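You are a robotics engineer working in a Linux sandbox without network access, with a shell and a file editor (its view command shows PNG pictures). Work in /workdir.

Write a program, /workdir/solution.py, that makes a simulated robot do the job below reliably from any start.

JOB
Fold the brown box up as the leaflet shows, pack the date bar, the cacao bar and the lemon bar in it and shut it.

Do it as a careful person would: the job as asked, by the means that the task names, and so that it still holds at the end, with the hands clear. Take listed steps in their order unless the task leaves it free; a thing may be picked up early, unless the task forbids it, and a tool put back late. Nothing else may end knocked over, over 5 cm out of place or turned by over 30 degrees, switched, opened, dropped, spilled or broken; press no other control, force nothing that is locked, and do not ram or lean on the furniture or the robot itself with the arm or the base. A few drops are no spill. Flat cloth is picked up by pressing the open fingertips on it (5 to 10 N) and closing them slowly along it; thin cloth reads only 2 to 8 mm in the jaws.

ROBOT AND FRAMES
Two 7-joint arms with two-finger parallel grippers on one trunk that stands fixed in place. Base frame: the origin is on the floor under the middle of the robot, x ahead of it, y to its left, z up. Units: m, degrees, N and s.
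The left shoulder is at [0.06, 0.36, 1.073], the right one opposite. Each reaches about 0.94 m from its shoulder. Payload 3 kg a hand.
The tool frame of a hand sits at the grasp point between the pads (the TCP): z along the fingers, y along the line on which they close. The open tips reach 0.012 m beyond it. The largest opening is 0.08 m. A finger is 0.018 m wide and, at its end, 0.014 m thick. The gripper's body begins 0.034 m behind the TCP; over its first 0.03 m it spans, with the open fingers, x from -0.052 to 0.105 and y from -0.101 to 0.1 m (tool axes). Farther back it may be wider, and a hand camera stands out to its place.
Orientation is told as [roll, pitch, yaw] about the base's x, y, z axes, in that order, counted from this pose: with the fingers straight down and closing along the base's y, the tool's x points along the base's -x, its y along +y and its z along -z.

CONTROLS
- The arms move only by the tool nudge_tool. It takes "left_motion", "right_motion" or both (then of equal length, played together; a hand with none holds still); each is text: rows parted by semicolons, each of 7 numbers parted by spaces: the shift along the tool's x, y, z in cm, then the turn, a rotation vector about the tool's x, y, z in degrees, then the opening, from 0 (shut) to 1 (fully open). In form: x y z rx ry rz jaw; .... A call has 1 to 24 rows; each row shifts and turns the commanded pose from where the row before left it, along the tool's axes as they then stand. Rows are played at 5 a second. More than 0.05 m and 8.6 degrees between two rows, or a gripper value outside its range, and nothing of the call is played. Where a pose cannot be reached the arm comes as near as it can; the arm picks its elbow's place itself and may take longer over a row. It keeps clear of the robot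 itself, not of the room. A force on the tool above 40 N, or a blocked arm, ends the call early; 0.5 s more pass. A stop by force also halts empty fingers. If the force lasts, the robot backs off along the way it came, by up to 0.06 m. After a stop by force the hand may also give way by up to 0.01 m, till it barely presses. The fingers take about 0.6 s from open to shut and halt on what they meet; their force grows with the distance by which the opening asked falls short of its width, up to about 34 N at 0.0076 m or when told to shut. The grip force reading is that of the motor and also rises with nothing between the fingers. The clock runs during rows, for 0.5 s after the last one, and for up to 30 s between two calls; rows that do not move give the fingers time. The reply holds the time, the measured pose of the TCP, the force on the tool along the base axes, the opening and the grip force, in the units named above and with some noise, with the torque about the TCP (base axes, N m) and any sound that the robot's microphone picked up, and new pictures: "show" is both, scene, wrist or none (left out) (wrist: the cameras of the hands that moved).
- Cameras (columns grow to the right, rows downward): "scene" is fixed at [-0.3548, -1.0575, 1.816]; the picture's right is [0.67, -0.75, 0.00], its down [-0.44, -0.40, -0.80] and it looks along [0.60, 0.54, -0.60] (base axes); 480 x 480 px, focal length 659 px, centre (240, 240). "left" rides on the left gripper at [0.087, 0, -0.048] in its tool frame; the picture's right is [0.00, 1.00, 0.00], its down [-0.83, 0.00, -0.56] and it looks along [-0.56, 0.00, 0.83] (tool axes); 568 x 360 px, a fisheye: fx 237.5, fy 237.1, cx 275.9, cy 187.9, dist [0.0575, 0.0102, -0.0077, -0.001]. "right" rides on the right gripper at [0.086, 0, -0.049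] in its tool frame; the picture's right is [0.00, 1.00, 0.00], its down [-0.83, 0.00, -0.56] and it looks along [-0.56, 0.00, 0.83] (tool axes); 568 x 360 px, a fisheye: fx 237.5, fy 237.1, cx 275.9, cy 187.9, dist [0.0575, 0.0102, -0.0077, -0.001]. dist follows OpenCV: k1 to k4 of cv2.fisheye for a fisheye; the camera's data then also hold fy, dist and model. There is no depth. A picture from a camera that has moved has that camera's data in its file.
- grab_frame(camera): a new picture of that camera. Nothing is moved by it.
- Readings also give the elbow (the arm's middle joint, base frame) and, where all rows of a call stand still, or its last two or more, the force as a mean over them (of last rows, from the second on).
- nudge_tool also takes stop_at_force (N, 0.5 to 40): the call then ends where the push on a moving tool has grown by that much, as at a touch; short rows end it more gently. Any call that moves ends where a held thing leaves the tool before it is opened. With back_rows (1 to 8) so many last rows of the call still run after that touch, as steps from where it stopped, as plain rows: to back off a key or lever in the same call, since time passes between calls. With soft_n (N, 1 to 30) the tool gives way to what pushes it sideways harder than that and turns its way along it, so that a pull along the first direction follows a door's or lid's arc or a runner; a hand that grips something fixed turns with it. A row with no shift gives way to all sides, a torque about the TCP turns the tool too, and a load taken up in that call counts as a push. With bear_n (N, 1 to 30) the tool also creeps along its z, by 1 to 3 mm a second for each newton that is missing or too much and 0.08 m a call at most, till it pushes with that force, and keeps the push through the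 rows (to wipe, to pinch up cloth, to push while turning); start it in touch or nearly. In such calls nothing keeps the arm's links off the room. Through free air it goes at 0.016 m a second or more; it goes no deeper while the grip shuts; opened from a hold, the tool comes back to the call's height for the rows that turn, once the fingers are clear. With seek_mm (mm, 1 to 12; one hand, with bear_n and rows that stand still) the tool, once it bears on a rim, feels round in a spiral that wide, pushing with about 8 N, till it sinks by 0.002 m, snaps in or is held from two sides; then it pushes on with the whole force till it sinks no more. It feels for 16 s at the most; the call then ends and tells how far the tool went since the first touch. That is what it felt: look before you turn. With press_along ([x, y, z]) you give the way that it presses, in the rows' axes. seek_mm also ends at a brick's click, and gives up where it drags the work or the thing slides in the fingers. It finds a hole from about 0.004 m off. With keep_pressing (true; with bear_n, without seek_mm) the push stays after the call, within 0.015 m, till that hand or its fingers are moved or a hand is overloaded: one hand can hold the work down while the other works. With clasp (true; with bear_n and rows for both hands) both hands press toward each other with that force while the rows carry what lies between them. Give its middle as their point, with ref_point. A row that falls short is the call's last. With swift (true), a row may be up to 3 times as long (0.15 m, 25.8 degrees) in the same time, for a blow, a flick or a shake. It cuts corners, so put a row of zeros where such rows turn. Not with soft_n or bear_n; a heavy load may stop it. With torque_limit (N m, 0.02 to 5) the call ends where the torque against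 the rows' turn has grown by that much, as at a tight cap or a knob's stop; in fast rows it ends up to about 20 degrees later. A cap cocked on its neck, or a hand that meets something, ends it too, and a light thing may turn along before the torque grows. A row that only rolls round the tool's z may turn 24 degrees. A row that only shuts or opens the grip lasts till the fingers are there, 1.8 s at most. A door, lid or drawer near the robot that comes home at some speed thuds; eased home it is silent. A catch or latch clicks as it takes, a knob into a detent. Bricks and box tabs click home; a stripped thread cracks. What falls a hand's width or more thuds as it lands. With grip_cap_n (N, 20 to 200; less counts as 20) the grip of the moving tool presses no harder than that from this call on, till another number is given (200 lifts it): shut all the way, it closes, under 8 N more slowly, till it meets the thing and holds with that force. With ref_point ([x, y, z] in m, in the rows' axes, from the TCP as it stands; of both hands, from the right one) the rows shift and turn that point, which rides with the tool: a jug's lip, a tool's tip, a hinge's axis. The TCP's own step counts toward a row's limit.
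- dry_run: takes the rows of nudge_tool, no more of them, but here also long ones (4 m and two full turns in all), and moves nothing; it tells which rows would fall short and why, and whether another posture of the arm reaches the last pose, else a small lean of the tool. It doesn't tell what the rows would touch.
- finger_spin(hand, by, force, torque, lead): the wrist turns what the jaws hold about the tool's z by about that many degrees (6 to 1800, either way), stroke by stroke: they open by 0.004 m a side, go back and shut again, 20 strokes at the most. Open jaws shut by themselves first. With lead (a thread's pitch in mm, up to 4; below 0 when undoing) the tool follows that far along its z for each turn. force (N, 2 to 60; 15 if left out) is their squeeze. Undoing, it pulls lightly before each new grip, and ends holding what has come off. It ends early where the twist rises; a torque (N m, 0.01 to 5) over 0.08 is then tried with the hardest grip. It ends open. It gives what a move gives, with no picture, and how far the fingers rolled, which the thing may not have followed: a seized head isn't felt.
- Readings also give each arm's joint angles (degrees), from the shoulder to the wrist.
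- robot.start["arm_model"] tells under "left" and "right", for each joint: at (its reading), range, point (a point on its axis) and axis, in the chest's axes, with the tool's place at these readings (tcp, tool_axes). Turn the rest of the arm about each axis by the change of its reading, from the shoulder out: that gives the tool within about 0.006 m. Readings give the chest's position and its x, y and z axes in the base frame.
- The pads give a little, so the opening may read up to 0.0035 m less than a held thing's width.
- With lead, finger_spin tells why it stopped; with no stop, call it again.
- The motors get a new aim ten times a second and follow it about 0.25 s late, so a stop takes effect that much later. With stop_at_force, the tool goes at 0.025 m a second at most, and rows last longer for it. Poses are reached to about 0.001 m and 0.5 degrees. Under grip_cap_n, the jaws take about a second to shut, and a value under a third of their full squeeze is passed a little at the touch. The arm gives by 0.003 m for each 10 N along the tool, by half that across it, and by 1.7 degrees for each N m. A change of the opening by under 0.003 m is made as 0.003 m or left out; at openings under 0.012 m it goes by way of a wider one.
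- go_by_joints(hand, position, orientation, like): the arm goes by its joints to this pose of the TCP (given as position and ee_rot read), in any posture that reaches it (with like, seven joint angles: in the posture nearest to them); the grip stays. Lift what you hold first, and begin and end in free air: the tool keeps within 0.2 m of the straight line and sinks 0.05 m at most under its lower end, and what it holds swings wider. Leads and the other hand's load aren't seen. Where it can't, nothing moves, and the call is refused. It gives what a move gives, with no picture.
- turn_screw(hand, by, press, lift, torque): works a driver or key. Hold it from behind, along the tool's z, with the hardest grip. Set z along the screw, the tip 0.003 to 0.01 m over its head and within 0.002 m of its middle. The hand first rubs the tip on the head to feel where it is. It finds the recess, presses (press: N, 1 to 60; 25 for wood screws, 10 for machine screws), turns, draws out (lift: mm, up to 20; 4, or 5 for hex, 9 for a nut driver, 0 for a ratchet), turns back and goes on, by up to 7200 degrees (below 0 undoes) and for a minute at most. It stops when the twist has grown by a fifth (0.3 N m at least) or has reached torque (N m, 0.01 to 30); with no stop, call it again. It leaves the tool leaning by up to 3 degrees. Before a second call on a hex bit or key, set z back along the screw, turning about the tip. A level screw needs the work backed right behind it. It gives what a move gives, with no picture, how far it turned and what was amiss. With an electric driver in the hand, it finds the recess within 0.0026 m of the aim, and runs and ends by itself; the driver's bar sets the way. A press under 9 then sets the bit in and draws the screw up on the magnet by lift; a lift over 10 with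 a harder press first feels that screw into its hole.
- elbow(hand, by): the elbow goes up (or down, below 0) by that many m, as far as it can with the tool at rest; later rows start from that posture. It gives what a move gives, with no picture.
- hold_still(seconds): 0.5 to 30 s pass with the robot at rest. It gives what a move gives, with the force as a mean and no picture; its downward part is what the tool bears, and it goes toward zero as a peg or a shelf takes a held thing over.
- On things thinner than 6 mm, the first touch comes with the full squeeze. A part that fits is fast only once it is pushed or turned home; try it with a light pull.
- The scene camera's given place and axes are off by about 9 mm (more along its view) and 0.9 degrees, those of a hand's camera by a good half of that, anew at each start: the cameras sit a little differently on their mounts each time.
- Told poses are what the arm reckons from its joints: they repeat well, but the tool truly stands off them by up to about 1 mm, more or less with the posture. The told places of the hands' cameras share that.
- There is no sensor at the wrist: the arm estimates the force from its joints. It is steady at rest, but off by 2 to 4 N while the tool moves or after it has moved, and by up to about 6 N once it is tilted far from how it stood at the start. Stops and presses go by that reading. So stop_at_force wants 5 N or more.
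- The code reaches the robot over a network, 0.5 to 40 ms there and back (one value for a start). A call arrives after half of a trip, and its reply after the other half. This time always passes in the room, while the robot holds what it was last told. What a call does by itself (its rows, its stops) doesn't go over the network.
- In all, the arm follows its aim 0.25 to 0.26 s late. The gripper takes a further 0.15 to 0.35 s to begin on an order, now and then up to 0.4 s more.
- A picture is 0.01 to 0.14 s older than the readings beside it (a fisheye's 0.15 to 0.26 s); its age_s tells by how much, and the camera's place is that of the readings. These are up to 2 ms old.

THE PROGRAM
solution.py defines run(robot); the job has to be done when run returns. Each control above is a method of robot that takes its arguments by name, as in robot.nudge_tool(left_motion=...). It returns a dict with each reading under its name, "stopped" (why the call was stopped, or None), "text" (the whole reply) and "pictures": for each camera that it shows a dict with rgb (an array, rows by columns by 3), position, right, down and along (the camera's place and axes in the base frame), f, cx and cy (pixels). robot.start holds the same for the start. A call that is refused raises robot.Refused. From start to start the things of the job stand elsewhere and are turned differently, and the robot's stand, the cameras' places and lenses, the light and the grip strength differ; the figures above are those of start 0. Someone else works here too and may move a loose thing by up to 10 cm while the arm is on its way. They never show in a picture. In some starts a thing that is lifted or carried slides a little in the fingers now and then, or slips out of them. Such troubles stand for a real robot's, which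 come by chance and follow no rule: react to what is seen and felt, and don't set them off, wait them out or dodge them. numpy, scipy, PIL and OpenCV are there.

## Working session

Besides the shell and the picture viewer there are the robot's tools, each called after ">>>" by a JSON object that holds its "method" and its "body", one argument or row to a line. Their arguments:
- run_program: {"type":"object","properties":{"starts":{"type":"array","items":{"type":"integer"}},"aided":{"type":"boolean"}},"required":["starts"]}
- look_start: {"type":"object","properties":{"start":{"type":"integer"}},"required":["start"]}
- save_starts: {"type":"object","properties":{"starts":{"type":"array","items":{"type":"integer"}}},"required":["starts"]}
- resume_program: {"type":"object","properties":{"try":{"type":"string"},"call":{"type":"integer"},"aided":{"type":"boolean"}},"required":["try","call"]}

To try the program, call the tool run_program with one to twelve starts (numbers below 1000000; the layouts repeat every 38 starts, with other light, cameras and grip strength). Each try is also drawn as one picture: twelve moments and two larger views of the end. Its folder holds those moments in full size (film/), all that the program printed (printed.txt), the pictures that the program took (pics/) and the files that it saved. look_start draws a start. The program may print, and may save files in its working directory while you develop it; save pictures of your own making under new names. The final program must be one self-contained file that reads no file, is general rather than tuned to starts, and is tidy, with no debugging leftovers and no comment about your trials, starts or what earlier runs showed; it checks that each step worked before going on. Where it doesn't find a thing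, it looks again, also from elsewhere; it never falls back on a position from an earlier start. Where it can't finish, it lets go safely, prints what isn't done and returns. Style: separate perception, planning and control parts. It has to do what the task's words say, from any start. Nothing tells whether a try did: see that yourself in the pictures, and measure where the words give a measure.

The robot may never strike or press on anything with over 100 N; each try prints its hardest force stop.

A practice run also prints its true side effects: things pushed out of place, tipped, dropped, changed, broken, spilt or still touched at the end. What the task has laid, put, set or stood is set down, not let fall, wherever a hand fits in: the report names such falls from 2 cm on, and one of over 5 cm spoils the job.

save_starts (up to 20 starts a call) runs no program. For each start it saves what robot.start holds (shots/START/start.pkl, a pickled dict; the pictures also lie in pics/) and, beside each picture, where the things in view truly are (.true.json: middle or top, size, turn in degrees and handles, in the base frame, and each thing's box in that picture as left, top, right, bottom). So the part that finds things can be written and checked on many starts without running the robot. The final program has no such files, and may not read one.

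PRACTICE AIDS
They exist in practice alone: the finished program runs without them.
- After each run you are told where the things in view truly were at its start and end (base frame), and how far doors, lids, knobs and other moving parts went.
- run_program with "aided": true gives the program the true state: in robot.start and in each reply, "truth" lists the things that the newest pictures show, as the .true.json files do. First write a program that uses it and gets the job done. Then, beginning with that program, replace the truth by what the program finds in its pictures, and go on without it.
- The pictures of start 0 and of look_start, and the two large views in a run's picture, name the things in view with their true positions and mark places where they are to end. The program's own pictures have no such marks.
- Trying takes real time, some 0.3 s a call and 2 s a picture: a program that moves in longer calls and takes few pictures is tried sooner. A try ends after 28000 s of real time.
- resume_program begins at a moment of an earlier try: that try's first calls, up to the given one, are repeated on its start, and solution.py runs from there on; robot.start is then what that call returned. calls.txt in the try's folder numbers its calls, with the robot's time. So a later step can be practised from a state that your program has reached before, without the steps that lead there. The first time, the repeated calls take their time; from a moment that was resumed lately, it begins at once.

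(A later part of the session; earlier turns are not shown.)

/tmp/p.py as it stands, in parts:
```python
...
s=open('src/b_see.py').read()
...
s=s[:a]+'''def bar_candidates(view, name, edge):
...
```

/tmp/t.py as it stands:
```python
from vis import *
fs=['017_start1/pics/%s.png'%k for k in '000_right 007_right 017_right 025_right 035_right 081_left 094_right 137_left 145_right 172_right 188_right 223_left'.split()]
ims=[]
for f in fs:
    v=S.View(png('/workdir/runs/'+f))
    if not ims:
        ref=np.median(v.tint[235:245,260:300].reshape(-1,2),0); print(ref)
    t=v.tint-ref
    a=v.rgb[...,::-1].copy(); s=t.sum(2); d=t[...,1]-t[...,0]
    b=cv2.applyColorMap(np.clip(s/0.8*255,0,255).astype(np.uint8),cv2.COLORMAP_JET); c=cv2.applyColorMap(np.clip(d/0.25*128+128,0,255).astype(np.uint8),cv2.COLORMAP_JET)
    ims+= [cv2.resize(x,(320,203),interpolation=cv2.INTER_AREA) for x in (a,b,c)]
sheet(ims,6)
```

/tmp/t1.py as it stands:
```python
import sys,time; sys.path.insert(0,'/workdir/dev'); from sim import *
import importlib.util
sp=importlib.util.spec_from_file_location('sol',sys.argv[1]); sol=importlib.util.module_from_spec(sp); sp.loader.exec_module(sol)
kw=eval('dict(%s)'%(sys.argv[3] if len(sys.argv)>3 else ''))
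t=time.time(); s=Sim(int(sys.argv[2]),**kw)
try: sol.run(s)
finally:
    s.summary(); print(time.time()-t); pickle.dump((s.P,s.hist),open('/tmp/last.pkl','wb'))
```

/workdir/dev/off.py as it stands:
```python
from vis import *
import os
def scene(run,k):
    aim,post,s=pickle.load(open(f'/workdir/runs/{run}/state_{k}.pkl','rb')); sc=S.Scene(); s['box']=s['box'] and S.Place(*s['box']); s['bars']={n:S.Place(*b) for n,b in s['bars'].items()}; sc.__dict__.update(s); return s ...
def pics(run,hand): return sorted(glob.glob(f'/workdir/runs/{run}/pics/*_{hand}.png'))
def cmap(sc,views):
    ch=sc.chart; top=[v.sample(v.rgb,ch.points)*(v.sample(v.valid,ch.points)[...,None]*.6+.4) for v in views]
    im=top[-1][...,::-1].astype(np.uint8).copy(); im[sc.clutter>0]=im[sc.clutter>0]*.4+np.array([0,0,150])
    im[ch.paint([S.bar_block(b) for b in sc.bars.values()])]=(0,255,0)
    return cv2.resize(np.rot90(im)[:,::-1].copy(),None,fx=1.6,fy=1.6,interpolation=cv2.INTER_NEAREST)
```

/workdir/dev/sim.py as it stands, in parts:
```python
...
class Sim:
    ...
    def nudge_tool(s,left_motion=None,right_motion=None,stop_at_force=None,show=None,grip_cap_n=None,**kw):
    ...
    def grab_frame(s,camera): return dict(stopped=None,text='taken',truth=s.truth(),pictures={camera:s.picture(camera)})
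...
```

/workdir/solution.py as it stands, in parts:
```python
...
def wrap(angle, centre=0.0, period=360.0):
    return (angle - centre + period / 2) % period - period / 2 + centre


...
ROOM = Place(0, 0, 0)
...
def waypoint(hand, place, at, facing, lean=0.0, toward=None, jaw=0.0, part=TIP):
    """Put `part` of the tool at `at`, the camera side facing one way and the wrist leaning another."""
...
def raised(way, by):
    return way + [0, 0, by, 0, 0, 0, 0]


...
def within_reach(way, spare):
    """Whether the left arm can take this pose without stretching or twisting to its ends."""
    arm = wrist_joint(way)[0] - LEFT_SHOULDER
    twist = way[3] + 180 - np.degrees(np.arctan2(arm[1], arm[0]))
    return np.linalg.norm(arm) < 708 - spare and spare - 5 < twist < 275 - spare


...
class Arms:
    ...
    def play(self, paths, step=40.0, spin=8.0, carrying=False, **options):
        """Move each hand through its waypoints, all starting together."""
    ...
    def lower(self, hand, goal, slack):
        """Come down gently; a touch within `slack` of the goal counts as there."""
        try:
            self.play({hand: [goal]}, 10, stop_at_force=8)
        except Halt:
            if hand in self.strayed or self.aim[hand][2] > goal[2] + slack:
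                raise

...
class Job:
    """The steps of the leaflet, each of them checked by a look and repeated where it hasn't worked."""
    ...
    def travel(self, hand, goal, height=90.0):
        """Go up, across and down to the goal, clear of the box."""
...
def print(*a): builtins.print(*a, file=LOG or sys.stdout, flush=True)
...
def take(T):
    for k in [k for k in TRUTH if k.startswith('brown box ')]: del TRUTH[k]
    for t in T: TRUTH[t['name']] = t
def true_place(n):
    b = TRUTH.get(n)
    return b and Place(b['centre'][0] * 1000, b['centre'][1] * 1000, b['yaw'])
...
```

>>> {"method": "run_program", "body": {
  "starts": [2],
  "aided": true
}}

```text
start 2: the program ran to its end; ended at 204 s after 158 calls; force stops 0; side effects: none; picture: runs/037_start2/film.png
truly, at the start (base frame, m): brown box middle [0.679, -0.195, 0.741], turned -170.0 degrees; date bar middle [0.604, 0.109, 0.749], turned 53.0 degrees; brown box inside top [0.679, -0.196, 0.743], turned -170.0 degrees; cacao bar middle [0.699, 0.087, 0.749], turned 9.0 degrees; lemon bar middle [0.816, 0.107, 0.749], turned 55.0 degrees; pothos cutting middle [0.669, 0.285, 0.824], turned -20.0 degrees; brown box right side middle [0.577, -0.212, 0.741], turned to 0.0 degrees (shut 90.0, open 0.0); brown box right front ear middle [0.561, -0.119, 0.741], turned to -0.0 degrees (shut 90.0, open 0.0); pothos cutting middle [0.723, 0.285, 0.824], turned 20.0 degrees; brown box right back ear middle [0.594, -0.304, 0.741], turned to 0.0 degrees (shut 90.0, open 0.0); glass tube middle [0.669, 0.375, 0.813], turned -90.0 degrees; pothos cutting middle [0.777, 0.285, 0.824], turned -5.0 degrees; glass tube middle [0.723, 0.375, 0.813], turned -90.0 degrees; brown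 box front wall middle [0.663, -0.103, 0.741], turned to -0.0 degrees (shut 90.0, open 0.0); brown box wall top middle [0.659, -0.078, 0.741], turned to -0.0 degrees (shut 90.0, open 0.0); brown box inner wall middle [0.654, -0.054, 0.741], turned to 0.0 degrees (shut 90.0, open 0.0)
truly, at the end (base frame, m): brown box middle [0.679, -0.195, 0.741], turned -170.0 degrees; date bar middle [0.604, 0.109, 0.749], turned 53.0 degrees; brown box inside top [0.679, -0.196, 0.743], turned -170.0 degrees; cacao bar middle [0.7, 0.085, 0.749], turned 9.0 degrees; lemon bar middle [0.816, 0.107, 0.749], turned 55.0 degrees; brown box inner wall middle [0.654, -0.054, 0.741], turned to 0.0 degrees (shut 90.0, open 0.0); brown box wall top middle [0.659, -0.078, 0.741], turned to -0.0 degrees (shut 90.0, open 0.0); pothos cutting middle [0.723, 0.285, 0.824], turned 20.0 degrees; pothos cutting middle [0.669, 0.285, 0.824], turned -20.0 degrees; brown box left front ear middle [0.764, -0.083, 0.741], turned to -0.0 degrees (shut 90.0, open 0.0); cutting holder middle [0.75, 0.285, 0.777], turned -90.0 degrees; pothos cutting middle [0.777, 0.285, 0.824], turned -5.0 degrees; brown box front wall middle [0.663, -0.103, 0.741], turned to -0.0 degrees (shut 90.0, open 0.0); pothos cutting middle [0.831, 0.285, 0.824], turned 10.0 degrees; brown box right front ear middle [0.561, -0.119, 0.741], turned to -0.0 degrees (shut 90.0, open 0.0); glass tube middle [0.723, 0.375, 0.813], turned -90.0 degrees
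truly, parts that move: brown box right side turns from 90 (shut) to 0 (open) degrees: 0 at the start, 0 to 0 on the way, 0 at the end; brown box right front ear turns from 90 (shut) to 0 (open) degrees: -0 at the start, -0 to -0 on the way, -0 at the end; brown box right back ear turns from 90 (shut) to 0 (open) degrees: 0 at the start, 0 to 0 on the way, 0 at the end; brown box front wall turns from 90 (shut) to 0 (open) degrees: -0 at the start, -0 to -0 on the way, -0 at the end; brown box wall top turns from 90 (shut) to 0 (open) degrees: -0 at the start, -0 to -0 on the way, -0 at the end; brown box inner wall turns from 90 (shut) to 0 (open) degrees: 0 at the start, 0 to 0 on the way, 0 at the end; brown box right lid wing turns from 90 (shut) to 0 (open) degrees: 0 at the start, 0 to 0 on the way, 0 at the end; brown box left front ear turns from 90 (shut) to 0 (open) degrees: -0 at the start, -0 to -0 on the way, -0 at the end
```

```bash
cd /workdir; cut -c1-700 runs/037_start2/log.txt
```

```text
air 30 0.8 two calls 50.2/0 30.0/0 30.0/0 30.0/0 | one call 50.2/0 30.0/0 | moving 50.2/0 29.0/0
air 30 1.3 two calls 50.2/0 30.0/0 30.0/0 30.0/0 | one call 50.2/0 30.0/0 | moving 50.2/0 29.0/0
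air 30 1.7 two calls 50.2/0 30.0/0 30.0/0 30.0/0 | one call 50.2/0 30.0/0 | moving 50.2/0 28.1/0
air 30 2.5 two calls 50.2/0 30.0/0 27.1/0 27.1/0 | one call 50.2/0 27.1/0 | moving 50.2/0 28.1/0
air 30.4 0.8 two calls 50.2/0 30.0/0 30.0/0 30.0/0 | one call 50.2/0 30.0/0 | moving 50.2/0 30.0/0
air 30.4 1.3 two calls 50.2/0 30.0/0 30.0/0 30.0/0 | one call 50.2/0 30.0/0 | moving 50.2/0 29.0/0
air 30.4 1.7 two calls 50.2/0 30.0/0 30.0/0 30.0/0 | one call 50.2/0 30.0/0 | moving 50.2/0 29.0/0
air 30.4 2.5 two calls 50.2/0 30.0/0 27.1/0 27.1/0 | one call 50.2/0 27.1/0 | moving 50.2/0 28.1/0
grid ['28.1/0', '28.1/0', '28.1/0', '29.0/0', '29.0/0', '29.0/0', '30.0/0', '30.0/0', '30.0/0', '30.0/0', '30.0/0', '31.0/0', '31.0/0', '31.0/0', '32.0/0', '32.0/0', '32.0/0']
cacao (699.0, 87.0, 9.0 deg) (699.0, 87.0, 9.0 deg)
30.5 31.4/12>31.4/13 31.4/12>31.4/12 31.4/12>31.4/13 31.4/12>31.4/12
31 31.7/10>31.7/10 31.7/10>31.7/10 31.4/12>31.4/12 31.4/12>31.4/12
31.5 31.7/9>31.7/10 31.7/9>31.7/9 32.0/8>32.0/9 31.7/10>31.7/9
32 32.0/8>32.0/8 32.0/7>32.0/6 31.7/8>31.7/8 32.0/6>32.0/6
```

```bash
cd /workdir; cat > /tmp/x_grip.py <<'E'

def run(robot):
    global LOG, JOINTS
    LOG = open('log.txt', 'w'); JOINTS = open('joints.txt', 'w')
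    job = Job(robot); arms = job.arms; take(robot.start['truth'])
    arms.play({'right': [np.r_[480, -400, 300, 0, 0, 0, 80]]})
    last = [0]
    def wg(r): last[0] = r['left_opening'] * 1000; return '%.1f/%.0f' % (last[0], r['left_grip_force']) + ('!' if r['stopped'] else '')
    def go(*cmds, dx=0.0):
        r = robot.nudge_tool(left_motion=';'.join('%g 0 0 0 0 0 %.5f' % (dx * (-1) ** i, c / 80) for i, c in enumerate(cmds)))
        return wg(r)
    def grip(frm, target, off=0.3):
        a = go(frm, frm); aim = last[0] - round(last[0] - target); b = go(*[aim - off] * 4)
        return '%s[%.1f]%s' % (a[:4], aim, b)
    for name in ['date', 'cacao']:
        take(robot.grab_frame(camera='scene')['truth']); bar = true_place(name + ' bar')
        if name == 'date':
            p = np.array([626., 94, 30, -165, 0, -12, 0]); job.travel('left', raised(p, 40), 195); arms.play({'left': [p] * 2}, 3); arms.play({'left': [p + [-30, -15, 0, 0, 0, 0, 0]]}, 8)
            job.travel('left', raised(arms.aim['left'], 100), 195); take(robot.grab_frame(camera='left')['truth']); take(robot.grab_frame(camera='scene')['truth']); bar = true_place(name + ' bar')
        grasp = [g for g in (waypoint('left', ROOM, (*bar.xy, 5), f, jaw=50) for f in wrap(bar.yaw + 90, 110, 180) + np.array([0, 180])) if within_reach(g, 0)]
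        grasp = grasp[0]
        job.travel('left', raised(grasp, 124), 195); take(robot.grab_frame(camera='scene')['truth']); take(robot.grab_frame(camera='left')['truth']); now = true_place(name + ' bar'); grasp[:2] = now.xy; print(name, bar, now)
        job.travel('left', raised(grasp, 24), 0); arms.lower('left', grasp, 3)
        for k in range(8):
            print(grip(50, 29.2), grip(35, 29.2))
            if k % 2: go(50, 50); arms.play({'left': [raised(grasp, 30)]}); print('   air', grip(50, 29.2), grip(35, 29.2), grip(50, 29.2, 0.45)); arms.play({'left': [raised(grasp, 30)] * 2 + [grasp]}, 10)
        go(50, 50)
        arms.play({'left': [grasp] * 4 + [raised(grasp, 80)]}, grip_cap_n=200)
E
python3 dev/loc.py build 0 99 1; cat /tmp/x_grip.py >> solution.py
```

```text
(no output)
```

>>> {"method": "run_program", "body": {
  "starts": [80],
  "aided": true
}}

```text
start 80: the program ran to its end; ended at 226 s after 165 calls; force stops 0; side effects: bar date broken; picture: runs/038_start80/film.png
truly, at the start (base frame, m): brown box middle [0.693, -0.174, 0.741], turned 157.0 degrees; date bar middle [0.615, 0.105, 0.749], turned 111.0 degrees; brown box inside top [0.692, -0.176, 0.743], turned 157.0 degrees; cacao bar middle [0.739, 0.027, 0.749], turned -111.0 degrees; lemon bar middle [0.846, 0.04, 0.749], turned -31.0 degrees; pothos cutting middle [0.669, 0.185, 0.824], turned -20.0 degrees; glass tube middle [0.669, 0.275, 0.813], turned -90.0 degrees; pothos cutting middle [0.723, 0.185, 0.824], turned 20.0 degrees; glass tube middle [0.723, 0.275, 0.813], turned -90.0 degrees; brown box right back ear middle [0.562, -0.22, 0.741], turned to 0.0 degrees (shut 90.0, open 0.0); pothos cutting middle [0.777, 0.185, 0.824],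 turned -5.0 degrees; brown box right lid wing middle [0.536, -0.308, 0.741], turned to 0.0 degrees (shut 90.0, open 0.0); glass tube middle [0.777, 0.275, 0.813], turned -90.0 degrees; cutting holder middle [0.75, 0.185, 0.777], turned -90.0 degrees; brown box back wall middle [0.657, -0.26, 0.741], turned to -0.0 degrees (shut 90.0, open 0.0); brown box lid middle [0.623, -0.341, 0.741], turned to 0.0 degrees (shut 90.0, open 0.0)
truly, at the end (base frame, m): brown box middle [0.693, -0.174, 0.741], turned 157.0 degrees; date bar middle [0.586, 0.091, 0.749], turned 111.0 degrees; brown box inside top [0.692, -0.176, 0.743], turned 157.0 degrees; cacao bar middle [0.693, 0.113, 0.749], turned -108.0 degrees; lemon bar middle [0.846, 0.04, 0.749], turned -31.0 degrees; brown box inner wall middle [0.748, -0.042, 0.741], turned to 0.0 degrees (shut 90.0, open 0.0); brown box wall top middle [0.739, -0.065, 0.741], turned to -0.0 degrees (shut 90.0, open 0.0); brown box front wall middle [0.729, -0.088, 0.741], turned to -0.0 degrees (shut 90.0, open 0.0); pothos cutting middle [0.723, 0.185, 0.824], turned 20.0 degrees; brown box right front ear middle [0.635, -0.046, 0.741], turned to -0.0 degrees (shut 90.0, open 0.0); pothos cutting middle [0.777, 0.185, 0.824], turned -5.0 degrees; cutting holder middle [0.75, 0.185, 0.777], turned -90.0 degrees; pothos cutting middle [0.669, 0.185, 0.824], turned -20.0 degrees; pothos cutting middle [0.831, 0.185, 0.824], turned 10.0 degrees; brown box left front ear middle [0.825, -0.126, 0.741], turned to -0.0 degrees (shut 90.0, open 0.0); brown box right side middle [0.598, -0.134, 0.741], turned to 0.0 degrees (shut 90.0, open 0.0)
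truly, parts that move: brown box right back ear turns from 90 (shut) to 0 (open) degrees: 0 at the start, 0 to 0 on the way, 0 at the end; brown box right lid wing turns from 90 (shut) to 0 (open) degrees: 0 at the start, 0 to 0 on the way, 0 at the end; brown box back wall turns from 90 (shut) to 0 (open) degrees: -0 at the start, -0 to -0 on the way, -0 at the end; brown box lid turns from 90 (shut) to 0 (open) degrees: 0 at the start, 0 to 0 on the way, 0 at the end; brown box lid flap turns from 90 (shut) to 0 (open) degrees: 0 at the start, 0 to 0 on the way, 0 at the end; brown box right front ear turns from 90 (shut) to 0 (open) degrees: -0 at the start, -0 to -0 on the way, -0 at the end; brown box inner wall turns from 90 (shut) to 0 (open) degrees: 0 at the start, 0 to 0 on the way, 0 at the end; brown box wall top turns from 90 (shut) to 0 (open) degrees: -0 at the start, -0 to -0 on the way, -0 at the end
```

```bash
cd /workdir; cut -c1-700 runs/038_start80/log.txt
```

```text
date (587.0, 91.0, 111.0 deg) (587.0, 91.0, 111.0 deg)
49.8[28.8]29.7/10 34.7[28.7]29.4/12
49.6[29.6]30.0/7 35.0[29.0]29.7/10
   air 49.8[28.8]28.6/0 34.7[28.7]28.6/0 49.8[28.8]28.6/0
49.8[28.8]29.4/9 35.6[29.6]24.1/19!
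50.1[29.1]29.1/0 35.0[29.0]29.1/0
   air 50.1[29.1]29.1/0 35.0[29.0]29.1/0 50.1[29.1]28.0/0
50.1[29.1]29.1/0 35.0[29.0]29.1/0
50.1[29.1]29.1/0 35.0[29.0]29.1/0
   air 50.1[29.1]29.1/0 35.0[29.0]29.1/0 50.1[29.1]28.0/0
50.1[29.1]29.1/0 35.0[29.0]29.1/0
50.1[29.1]29.1/0 35.0[29.0]29.1/0
   air 50.1[29.1]29.1/0 35.0[29.0]29.1/0 50.1[29.1]28.0/0
cacao (739.0, 27.0, -111.0 deg) (739.0, 27.0, -111.0 deg)
50.1[29.1]29.1/0 35.0[29.0]29.1/0
50.1[29.1]29.1/0 35.0[29.0]29.1/0
   air 50.1[29.1]29.1/0 35.0[29.0]29.1/0 50.1[29.1]28.0/0
50.1[29.1]29.1/0 35.0[29.0]29.1/0
50.1[29.1]29.1/0 35.0[29.0]29.1/0
   air 50.1[29.1]29.1/0 35.0[29.0]29.1/0 50.1[29.1]28.0/0
50.1[29.1]29.1/0 35.0[29.0]29.1/0
50.1[29.1]29.1/0 35.0[29.0]29.1/0
   air 50.1[29.1]29.1/0 35.0[29.0]29.1/0 50.1[29.1]28.0/0
50.1[29.1]29.1/0 35.0[29.0]29.1/0
50.1[29.1]29.1/0 35.0[29.0]29.1/0
   air 50.1[29.1]29.1/0 35.0[29.0]29.1/0 50.1[29.1]28.0/0
```

```bash
cd /workdir; python3 - <<'E'
import cv2,numpy as np
ims=[cv2.imread(f'runs/032_start92/pics/{n}_right.png') for n in ('006','009','013','029')]
cv2.imwrite('dev/v/a.png',np.vstack([np.hstack(ims[:2]),np.hstack(ims[2:])]))
E
cat dev/vis.py; cat runs/032_start92/log.txt | tail -8 | cut -c1-900
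```

```text
import sys,types,json,pickle,glob,numpy as np,cv2
sys.path.insert(0,'/workdir/dev')
S=types.ModuleType('S'); exec(compile(open('/workdir/dev/src/a_base.py').read()+open('/workdir/dev/src/b_see.py').read()+open('/workdir/dev/src/c_plan.py').read(),'S','exec'),S.__dict__); DBG=[]; S.debug=lambda *a:DBG.append(a)
from layouts import layout
def pic(s,cam): return pickle.load(open(f'/workdir/shots/{s}/start.pkl','rb'))['pictures'][cam]
def png(f):
    p=json.load(open(f[:-4]+'.json')); p['rgb']=cv2.imread(f)[...,::-1].copy(); return p
def sheet(ims,n,name='a'):
    ims=list(ims)
    while len(ims)%n: ims.append(ims[0]*0)
    cv2.imwrite(f'/workdir/dev/v/{name}.png',np.vstack([np.hstack(ims[i:i+n]) for i in range(0,len(ims),n)]))
def overlay(v,solids,scale=1,col=(0,255,0),im=None):
    if im is None: im=cv2.resize(v.rgb[...,::-1].astype(np.uint8),None,fx=scale,fy=scale,interpolation=cv2.INTER_CUBIC)
    for c in solids:
        f=v.cast(c); h=f[cv2.convexHull(f[:,:2].astype(np.float32),returnPoints=False)[:,0]]
        P=np.vstack([np.linspace(a,b,8) for a,b in zip(h,np.roll(h,-1,0))]); cv2.polylines(im,[np.round(((v.pixels(P)+.5)*scale-.5)*16).astype(np.int32)],True,col,1,cv2.LINE_AA,4)
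    return im
    LOOK t 37 (635.8, -275.5, 172.4 deg) err(-4.2 2.5 0.4)
      . areas [0.] ; share 0.85 ; edge votes 38.0 ; CAL [0.89 0.91 0.92 0.93 0.99] [[2.7, 3.5, -1.7, -0.0, -0.0, -0.3], [0.6, 1.8, 4.7, 0.5, 0.2, -0.1]] (640.5, -276.6, 172.3 deg) None ; areas [0.] ; share 0.58 ; areas [0.] ; share 0.58 ; areas [0.] ; share 0.84
    LOOK t 44 (634.4, -277.8, 172.6 deg) err(-5.6 0.2 0.6)
      . areas [0.] ; share 0.58 ; areas [0.] ; share 0.58 ; areas [0.] ; share 0.76
    LOOK t 51 (635.5, -277.6, 172.3 deg) err(-4.5 0.4 0.3)
      . areas [0.] ; share 0.56 ; areas [0.] ; share 0.56 ; areas [0.] ; share 0.89
TROUBLE the box cannot be found
  > right hand out of reach, approached as far as the arm can: row 2 (row 2: the arm is stretched; short by 0.019 m and 0.0 degrees)
```

View /workdir/dev/v/a.png

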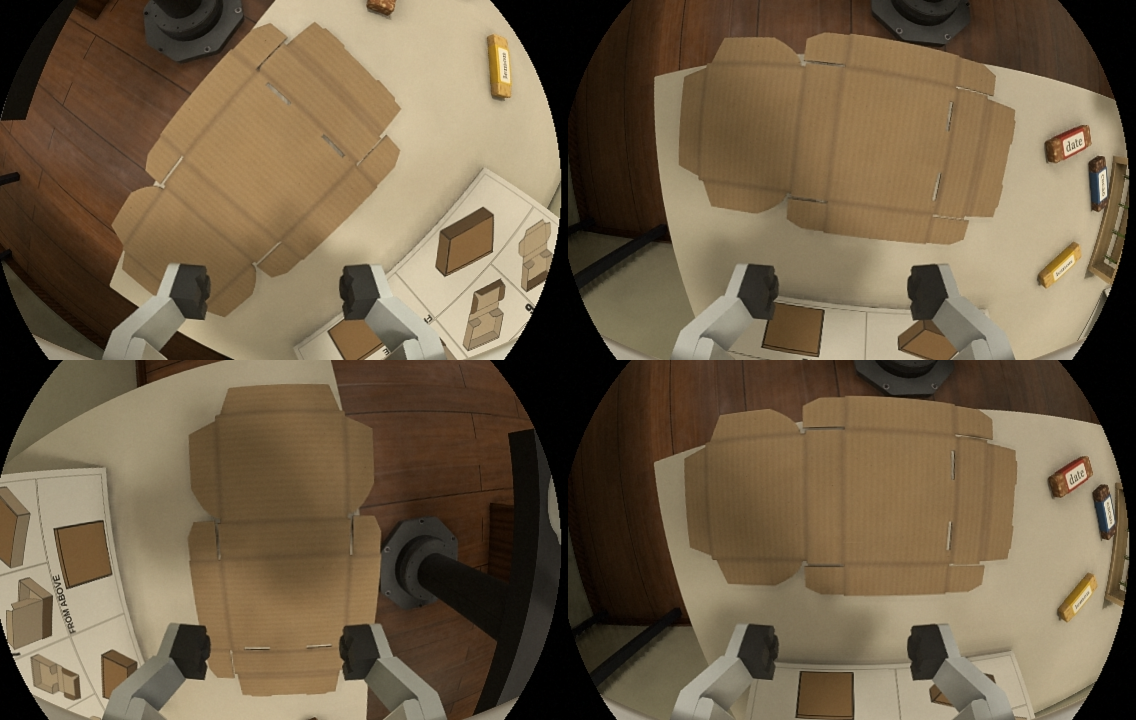

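```bash
cd /workdir; for s in 89 109 106; do echo "### $s"; sed -n '/^== 8/,$p' runs/032_start$s/log.txt | grep -v "^      \. [dcl] \|areas" | cut -c1-170; done; cat dev/t1.py dev/t.py; cat dev/layouts.py
```

```text
### 89
== 8 packing the bars t 573.5
    BARS d(596.5, -35.5, 75.5 deg)e(-0.5 -0.5 -0) c(868.0, 85.0, 74.5 deg)e(-2.0 0.0 -0) l(717.5, 2.5, 11.5 deg)e(0.5 0.5 2)
    BARS d(599.0, -35.0, 75.5 deg)e(2.0 0.0 -0) c(868.0, 85.0, 74.5 deg)e(-2.0 0.0 -0) l(717.5, 2.5, 11.5 deg)e(0.5 0.5 2)
picked    t 603.9 | l e(-0.4 -0.4 0.6) F(1.4 1.5 2.1) w31.0 g11 | r e(-0.3 1.0 0.1) F(-2.9 1.4 -1.6) w55.4 g0
over      t 610.8 | l e(-0.7 -0.0 1.0) F(0.3 1.3 -0.6) w31.0 g11 | r e(-0.3 1.1 0.1) F(-3.0 0.3 -2.4) w55.4 g0
placed    t 615.9 | l e(-0.7 0.4 0.3) F(0.5 0.9 -1.6) w40.0 g0 | r e(-0.4 1.0 0.1) F(-1.9 -0.1 -1.8) w55.4 g0
shoved    t 623.9 | l e(0.7 -0.1 0.5) F(1.5 -1.0 -0.8) w0.0 g29 | r e(-0.3 1.0 0.0) F(-3.2 0.3 -0.4) w55.4 g0
    LOOK t 634 (605.0, -181.4, 163.0 deg) err(1.0 0.6 0.0)
    BARS d(555.5, -164.5, 164.5 deg)e(0.5 2.5 -0) c(868.0, 85.0, 74.5 deg)e(-2.0 0.0 -0) l(717.5, 2.5, 11.5 deg)e(0.5 0.5 2)
TROUBLE the cacao bar cannot be reached
### 109
== 8 packing the bars t 530.7
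    BARS d(894.0, 83.5, 118.5 deg)e(1.0 -0.5 -2) c(680.0, 67.5, 97.0 deg)e(-1.0 -0.5 0) l(700.0, -19.0, 113.0 deg)e(2.0 1.0 1)
TROUBLE the date bar cannot be reached
### 106
== 8 packing the bars t 554.1
    BARS d(728.5, 188.0, 54.5 deg)e(3.5 0.0 0) c(865.0, 27.5, 4.0 deg)e(2.0 -0.5 -1) l(808.0, 104.5, 0.0 deg)e(2.0 -1.5 0)
pressed   t 584.1 | l e(0.6 0.6 2.0) F(-1.4 0.5 5.0) w0.0 g32 | r e(-0.2 0.5 -0.3) F(1.6 0.3 1.1) w56.0 g0
pulled    t 586.2 | l e(0.2 -0.1 2.1) F(-1.1 3.0 3.5) w0.0 g31 | r e(-0.2 0.5 -0.3) F(1.5 0.1 1.0) w56.0 g0
    BARS d(715.0, 127.5, 54.5 deg)e(4.0 -2.5 0) c(865.0, 27.5, 4.0 deg)e(2.0 -0.5 -1) l(808.0, 104.5, 0.0 deg)e(2.0 -1.5 0)
      . PULL date [740. 186.  32.  60.  12. -16.   0.] (713.5, 128.0, 54.5 deg) ; d 1.54 0.26 (715.0, 127.5, 54.5 deg)
picked    t 599.5 | l e(-1.1 0.0 0.7) F(0.0 1.2 -0.4) w31.1 g9 | r e(-0.2 0.4 -0.4) F(1.7 -0.8 0.8) w56.0 g0
over      t 606.7 | l e(0.9 0.1 0.3) F(0.5 1.7 -0.5) w31.1 g9 | r e(-0.1 0.6 -0.3) F(0.2 -1.0 1.4) w56.0 g0
placed    t 612.0 | l e(0.8 -0.8 1.7) F(0.1 0.4 -1.9) w40.3 g0 | r e(-0.1 0.5 -0.4) F(0.1 -1.2 1.7) w56.0 g0
shoved    t 620.0 | l e(0.3 -0.8 0.2) F(1.3 -0.9 -0.7) w0.0 g30 | r e(-0.1 0.5 -0.4) F(0.2 -0.7 1.3) w56.0 g0
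    LOOK t 630 (605.2, -147.7, -196.8 deg) err(1.2 -0.7 0.2)
    BARS d(557.5, -130.5, 161.5 deg)e(1.5 0.5 -2) c(865.0, 27.5, 4.0 deg)e(2.0 -0.5 -1) l(808.0, 104.5, 0.0 deg)e(2.0 -1.5 0)
TROUBLE the cacao bar cannot be reached
from off import *
import time
keep={}
for s,sl in ((8,slice(-3,None)),(37,slice(6,9)),(11,slice(-3,None)),(13,slice(3,6))):
    run='030_start%d'%s; sc=scene(run,8 if s!=13 else 1); sc.packed=[]
    views=[sc.view('left',png(p)) for p in pics(run,'left')[sl]]
    for n in S.BAR_NAMES: sc.find_bar(views,n)
    sc.chart_clutter(views)
    sc.bends=scene('030_start8',8).bends; sc.box=S.station(sc,'pack')
    keep[s]=dict(clutter=sc.clutter,bars={n:(*b.xy,b.yaw) for n,b in sc.bars.items()},box=(*sc.box.xy,sc.box.yaw),bends=sc.bends,edge=sc.edge)
pickle.dump(keep,open('/tmp/keep.pkl','wb'))
from off import *
import time
keep=pickle.load(open('/tmp/keep.pkl','rb'))
def mk(s):
    k=keep[s]; sc=S.Scene(); sc.clutter=k['clutter']; sc.bars={n:S.Place(*b) for n,b in k['bars'].items()}; sc.box=S.Place(*k['box']); sc.bends=k['bends']; sc.edge=k['edge']; return sc
for s,name,at in ((37,'lemon',None),(13,'cacao',None),(8,'lemon',None),(13,'cacao',(893,84,-59)),(13,'cacao',(871,51,5))):
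    sc=mk(s)
    for n in S.BAR_NAMES:
        if n!=name: del sc.bars[n]
    if at: sc.bars[name]=S.Place(*at)
    bar=sc.bars[name]
    for m in (4,1,-3):
        t=time.time(); q=S.pull_path(sc,name,m); print(s,at,m,q and (q[0].round(),q[1]),round(time.time()-t,1))
        r=S.Relief(sc,name,m); print('   ',sum(r.admits([p,S.raised(p,60)]) for p in S.presses(bar)))
import json,numpy as np
def layout(s):
    T={}; Y=None
    for c in ['scene','right','left']:
        for t in json.load(open(f'/workdir/shots/{s}/pics/000_{c}.true.json'))['things']:
            T[t['name']]=t
            if t['name']=='pothos cutting': Y=t['centre'][1]*1000
    bars={n:(*(np.array(T[n+' bar']['centre'][:2])*1000),T[n+' bar']['yaw']) for n in('date','cacao','lemon')}
    b=T['brown box']
    return (b['centre'][0]*1000,b['centre'][1]*1000,b['yaw']),bars,Y
```

```bash
cd /workdir/dev; wc -l src/*.py; cat src/a_base.py
```

```text
   74 src/a_base.py
   20 src/b_aid.py
  425 src/b_see.py
  368 src/c_plan.py
  110 src/d_ctrl.py
  474 src/e_job.py
   81 src/z_dev.py
 1552 total
"""Fold a roll-end mailer box, pack three bars in it and shut it."""
import re
from itertools import islice, product

import cv2
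import numpy as np
from scipy.spatial.transform import Rotation

# Lengths are in mm and angles in degrees throughout; heights count from the table top.
# Box frame: origin under the middle of the base, +y toward the lid, +x toward the right side.
HANDS = ("left", "right")
TABLE_Z = 740.0
DOWN = np.diag([-1.0, 1.0, -1.0])
CARD = 3.0
SIDE_X, SIDE_L = 81.5, 43.5
EAR_Y = 68.3
WALL_Y, WALL_L, TOP_L, INNER_L = 71.5, 43.5, 6.5, 40.5
BACK_L, LID_L = 43.1, 132.8
WING_X, WING_L = 77.0, 36.0
FLAP_Y, FLAP_L = 247.4, 35.6
SIDES = {1: "right", -1: "left"}
BAR_W, BAR_L, BAR_H, WRAPPER_L = 34.0, 95.0, 19.0, 55.0
BAR_NAMES = ("date", "cacao", "lemon")


class Trouble(Exception):
    """A step that cannot be carried out."""


class Halt(Trouble):
    """A motion that had to be broken off."""


def unit(angle):
    return np.array([np.cos(np.radians(angle)), np.sin(np.radians(angle))])


def wrap(angle, centre=0.0, period=360.0):
    return (angle - centre + period / 2) % period - period / 2 + centre


def turn(vector):
    return Rotation.from_rotvec(vector, degrees=True).as_matrix()


def other(hand):
    return "left" if hand == "right" else "right"


class Place:
    """A pose on the table."""

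    def __init__(self, x, y, yaw):
        self.xy = np.array([x, y], float)
        self.yaw = float(yaw)
        self.axes = turn([0, 0, yaw])

    def world(self, points):
        points = np.asarray(points, float)
        n = points.shape[-1]
        return points @ self.axes[:n, :n].T + np.append(self.xy, 0)[:n]

    def local(self, points):
        points = np.asarray(points, float)
        n = points.shape[-1]
        return (points - np.append(self.xy, 0)[:n]) @ self.axes[:n, :n]

    def __repr__(self):
        return "(%.1f, %.1f, %.1f deg)" % (*self.xy, self.yaw)


ROOM = Place(0, 0, 0)
```

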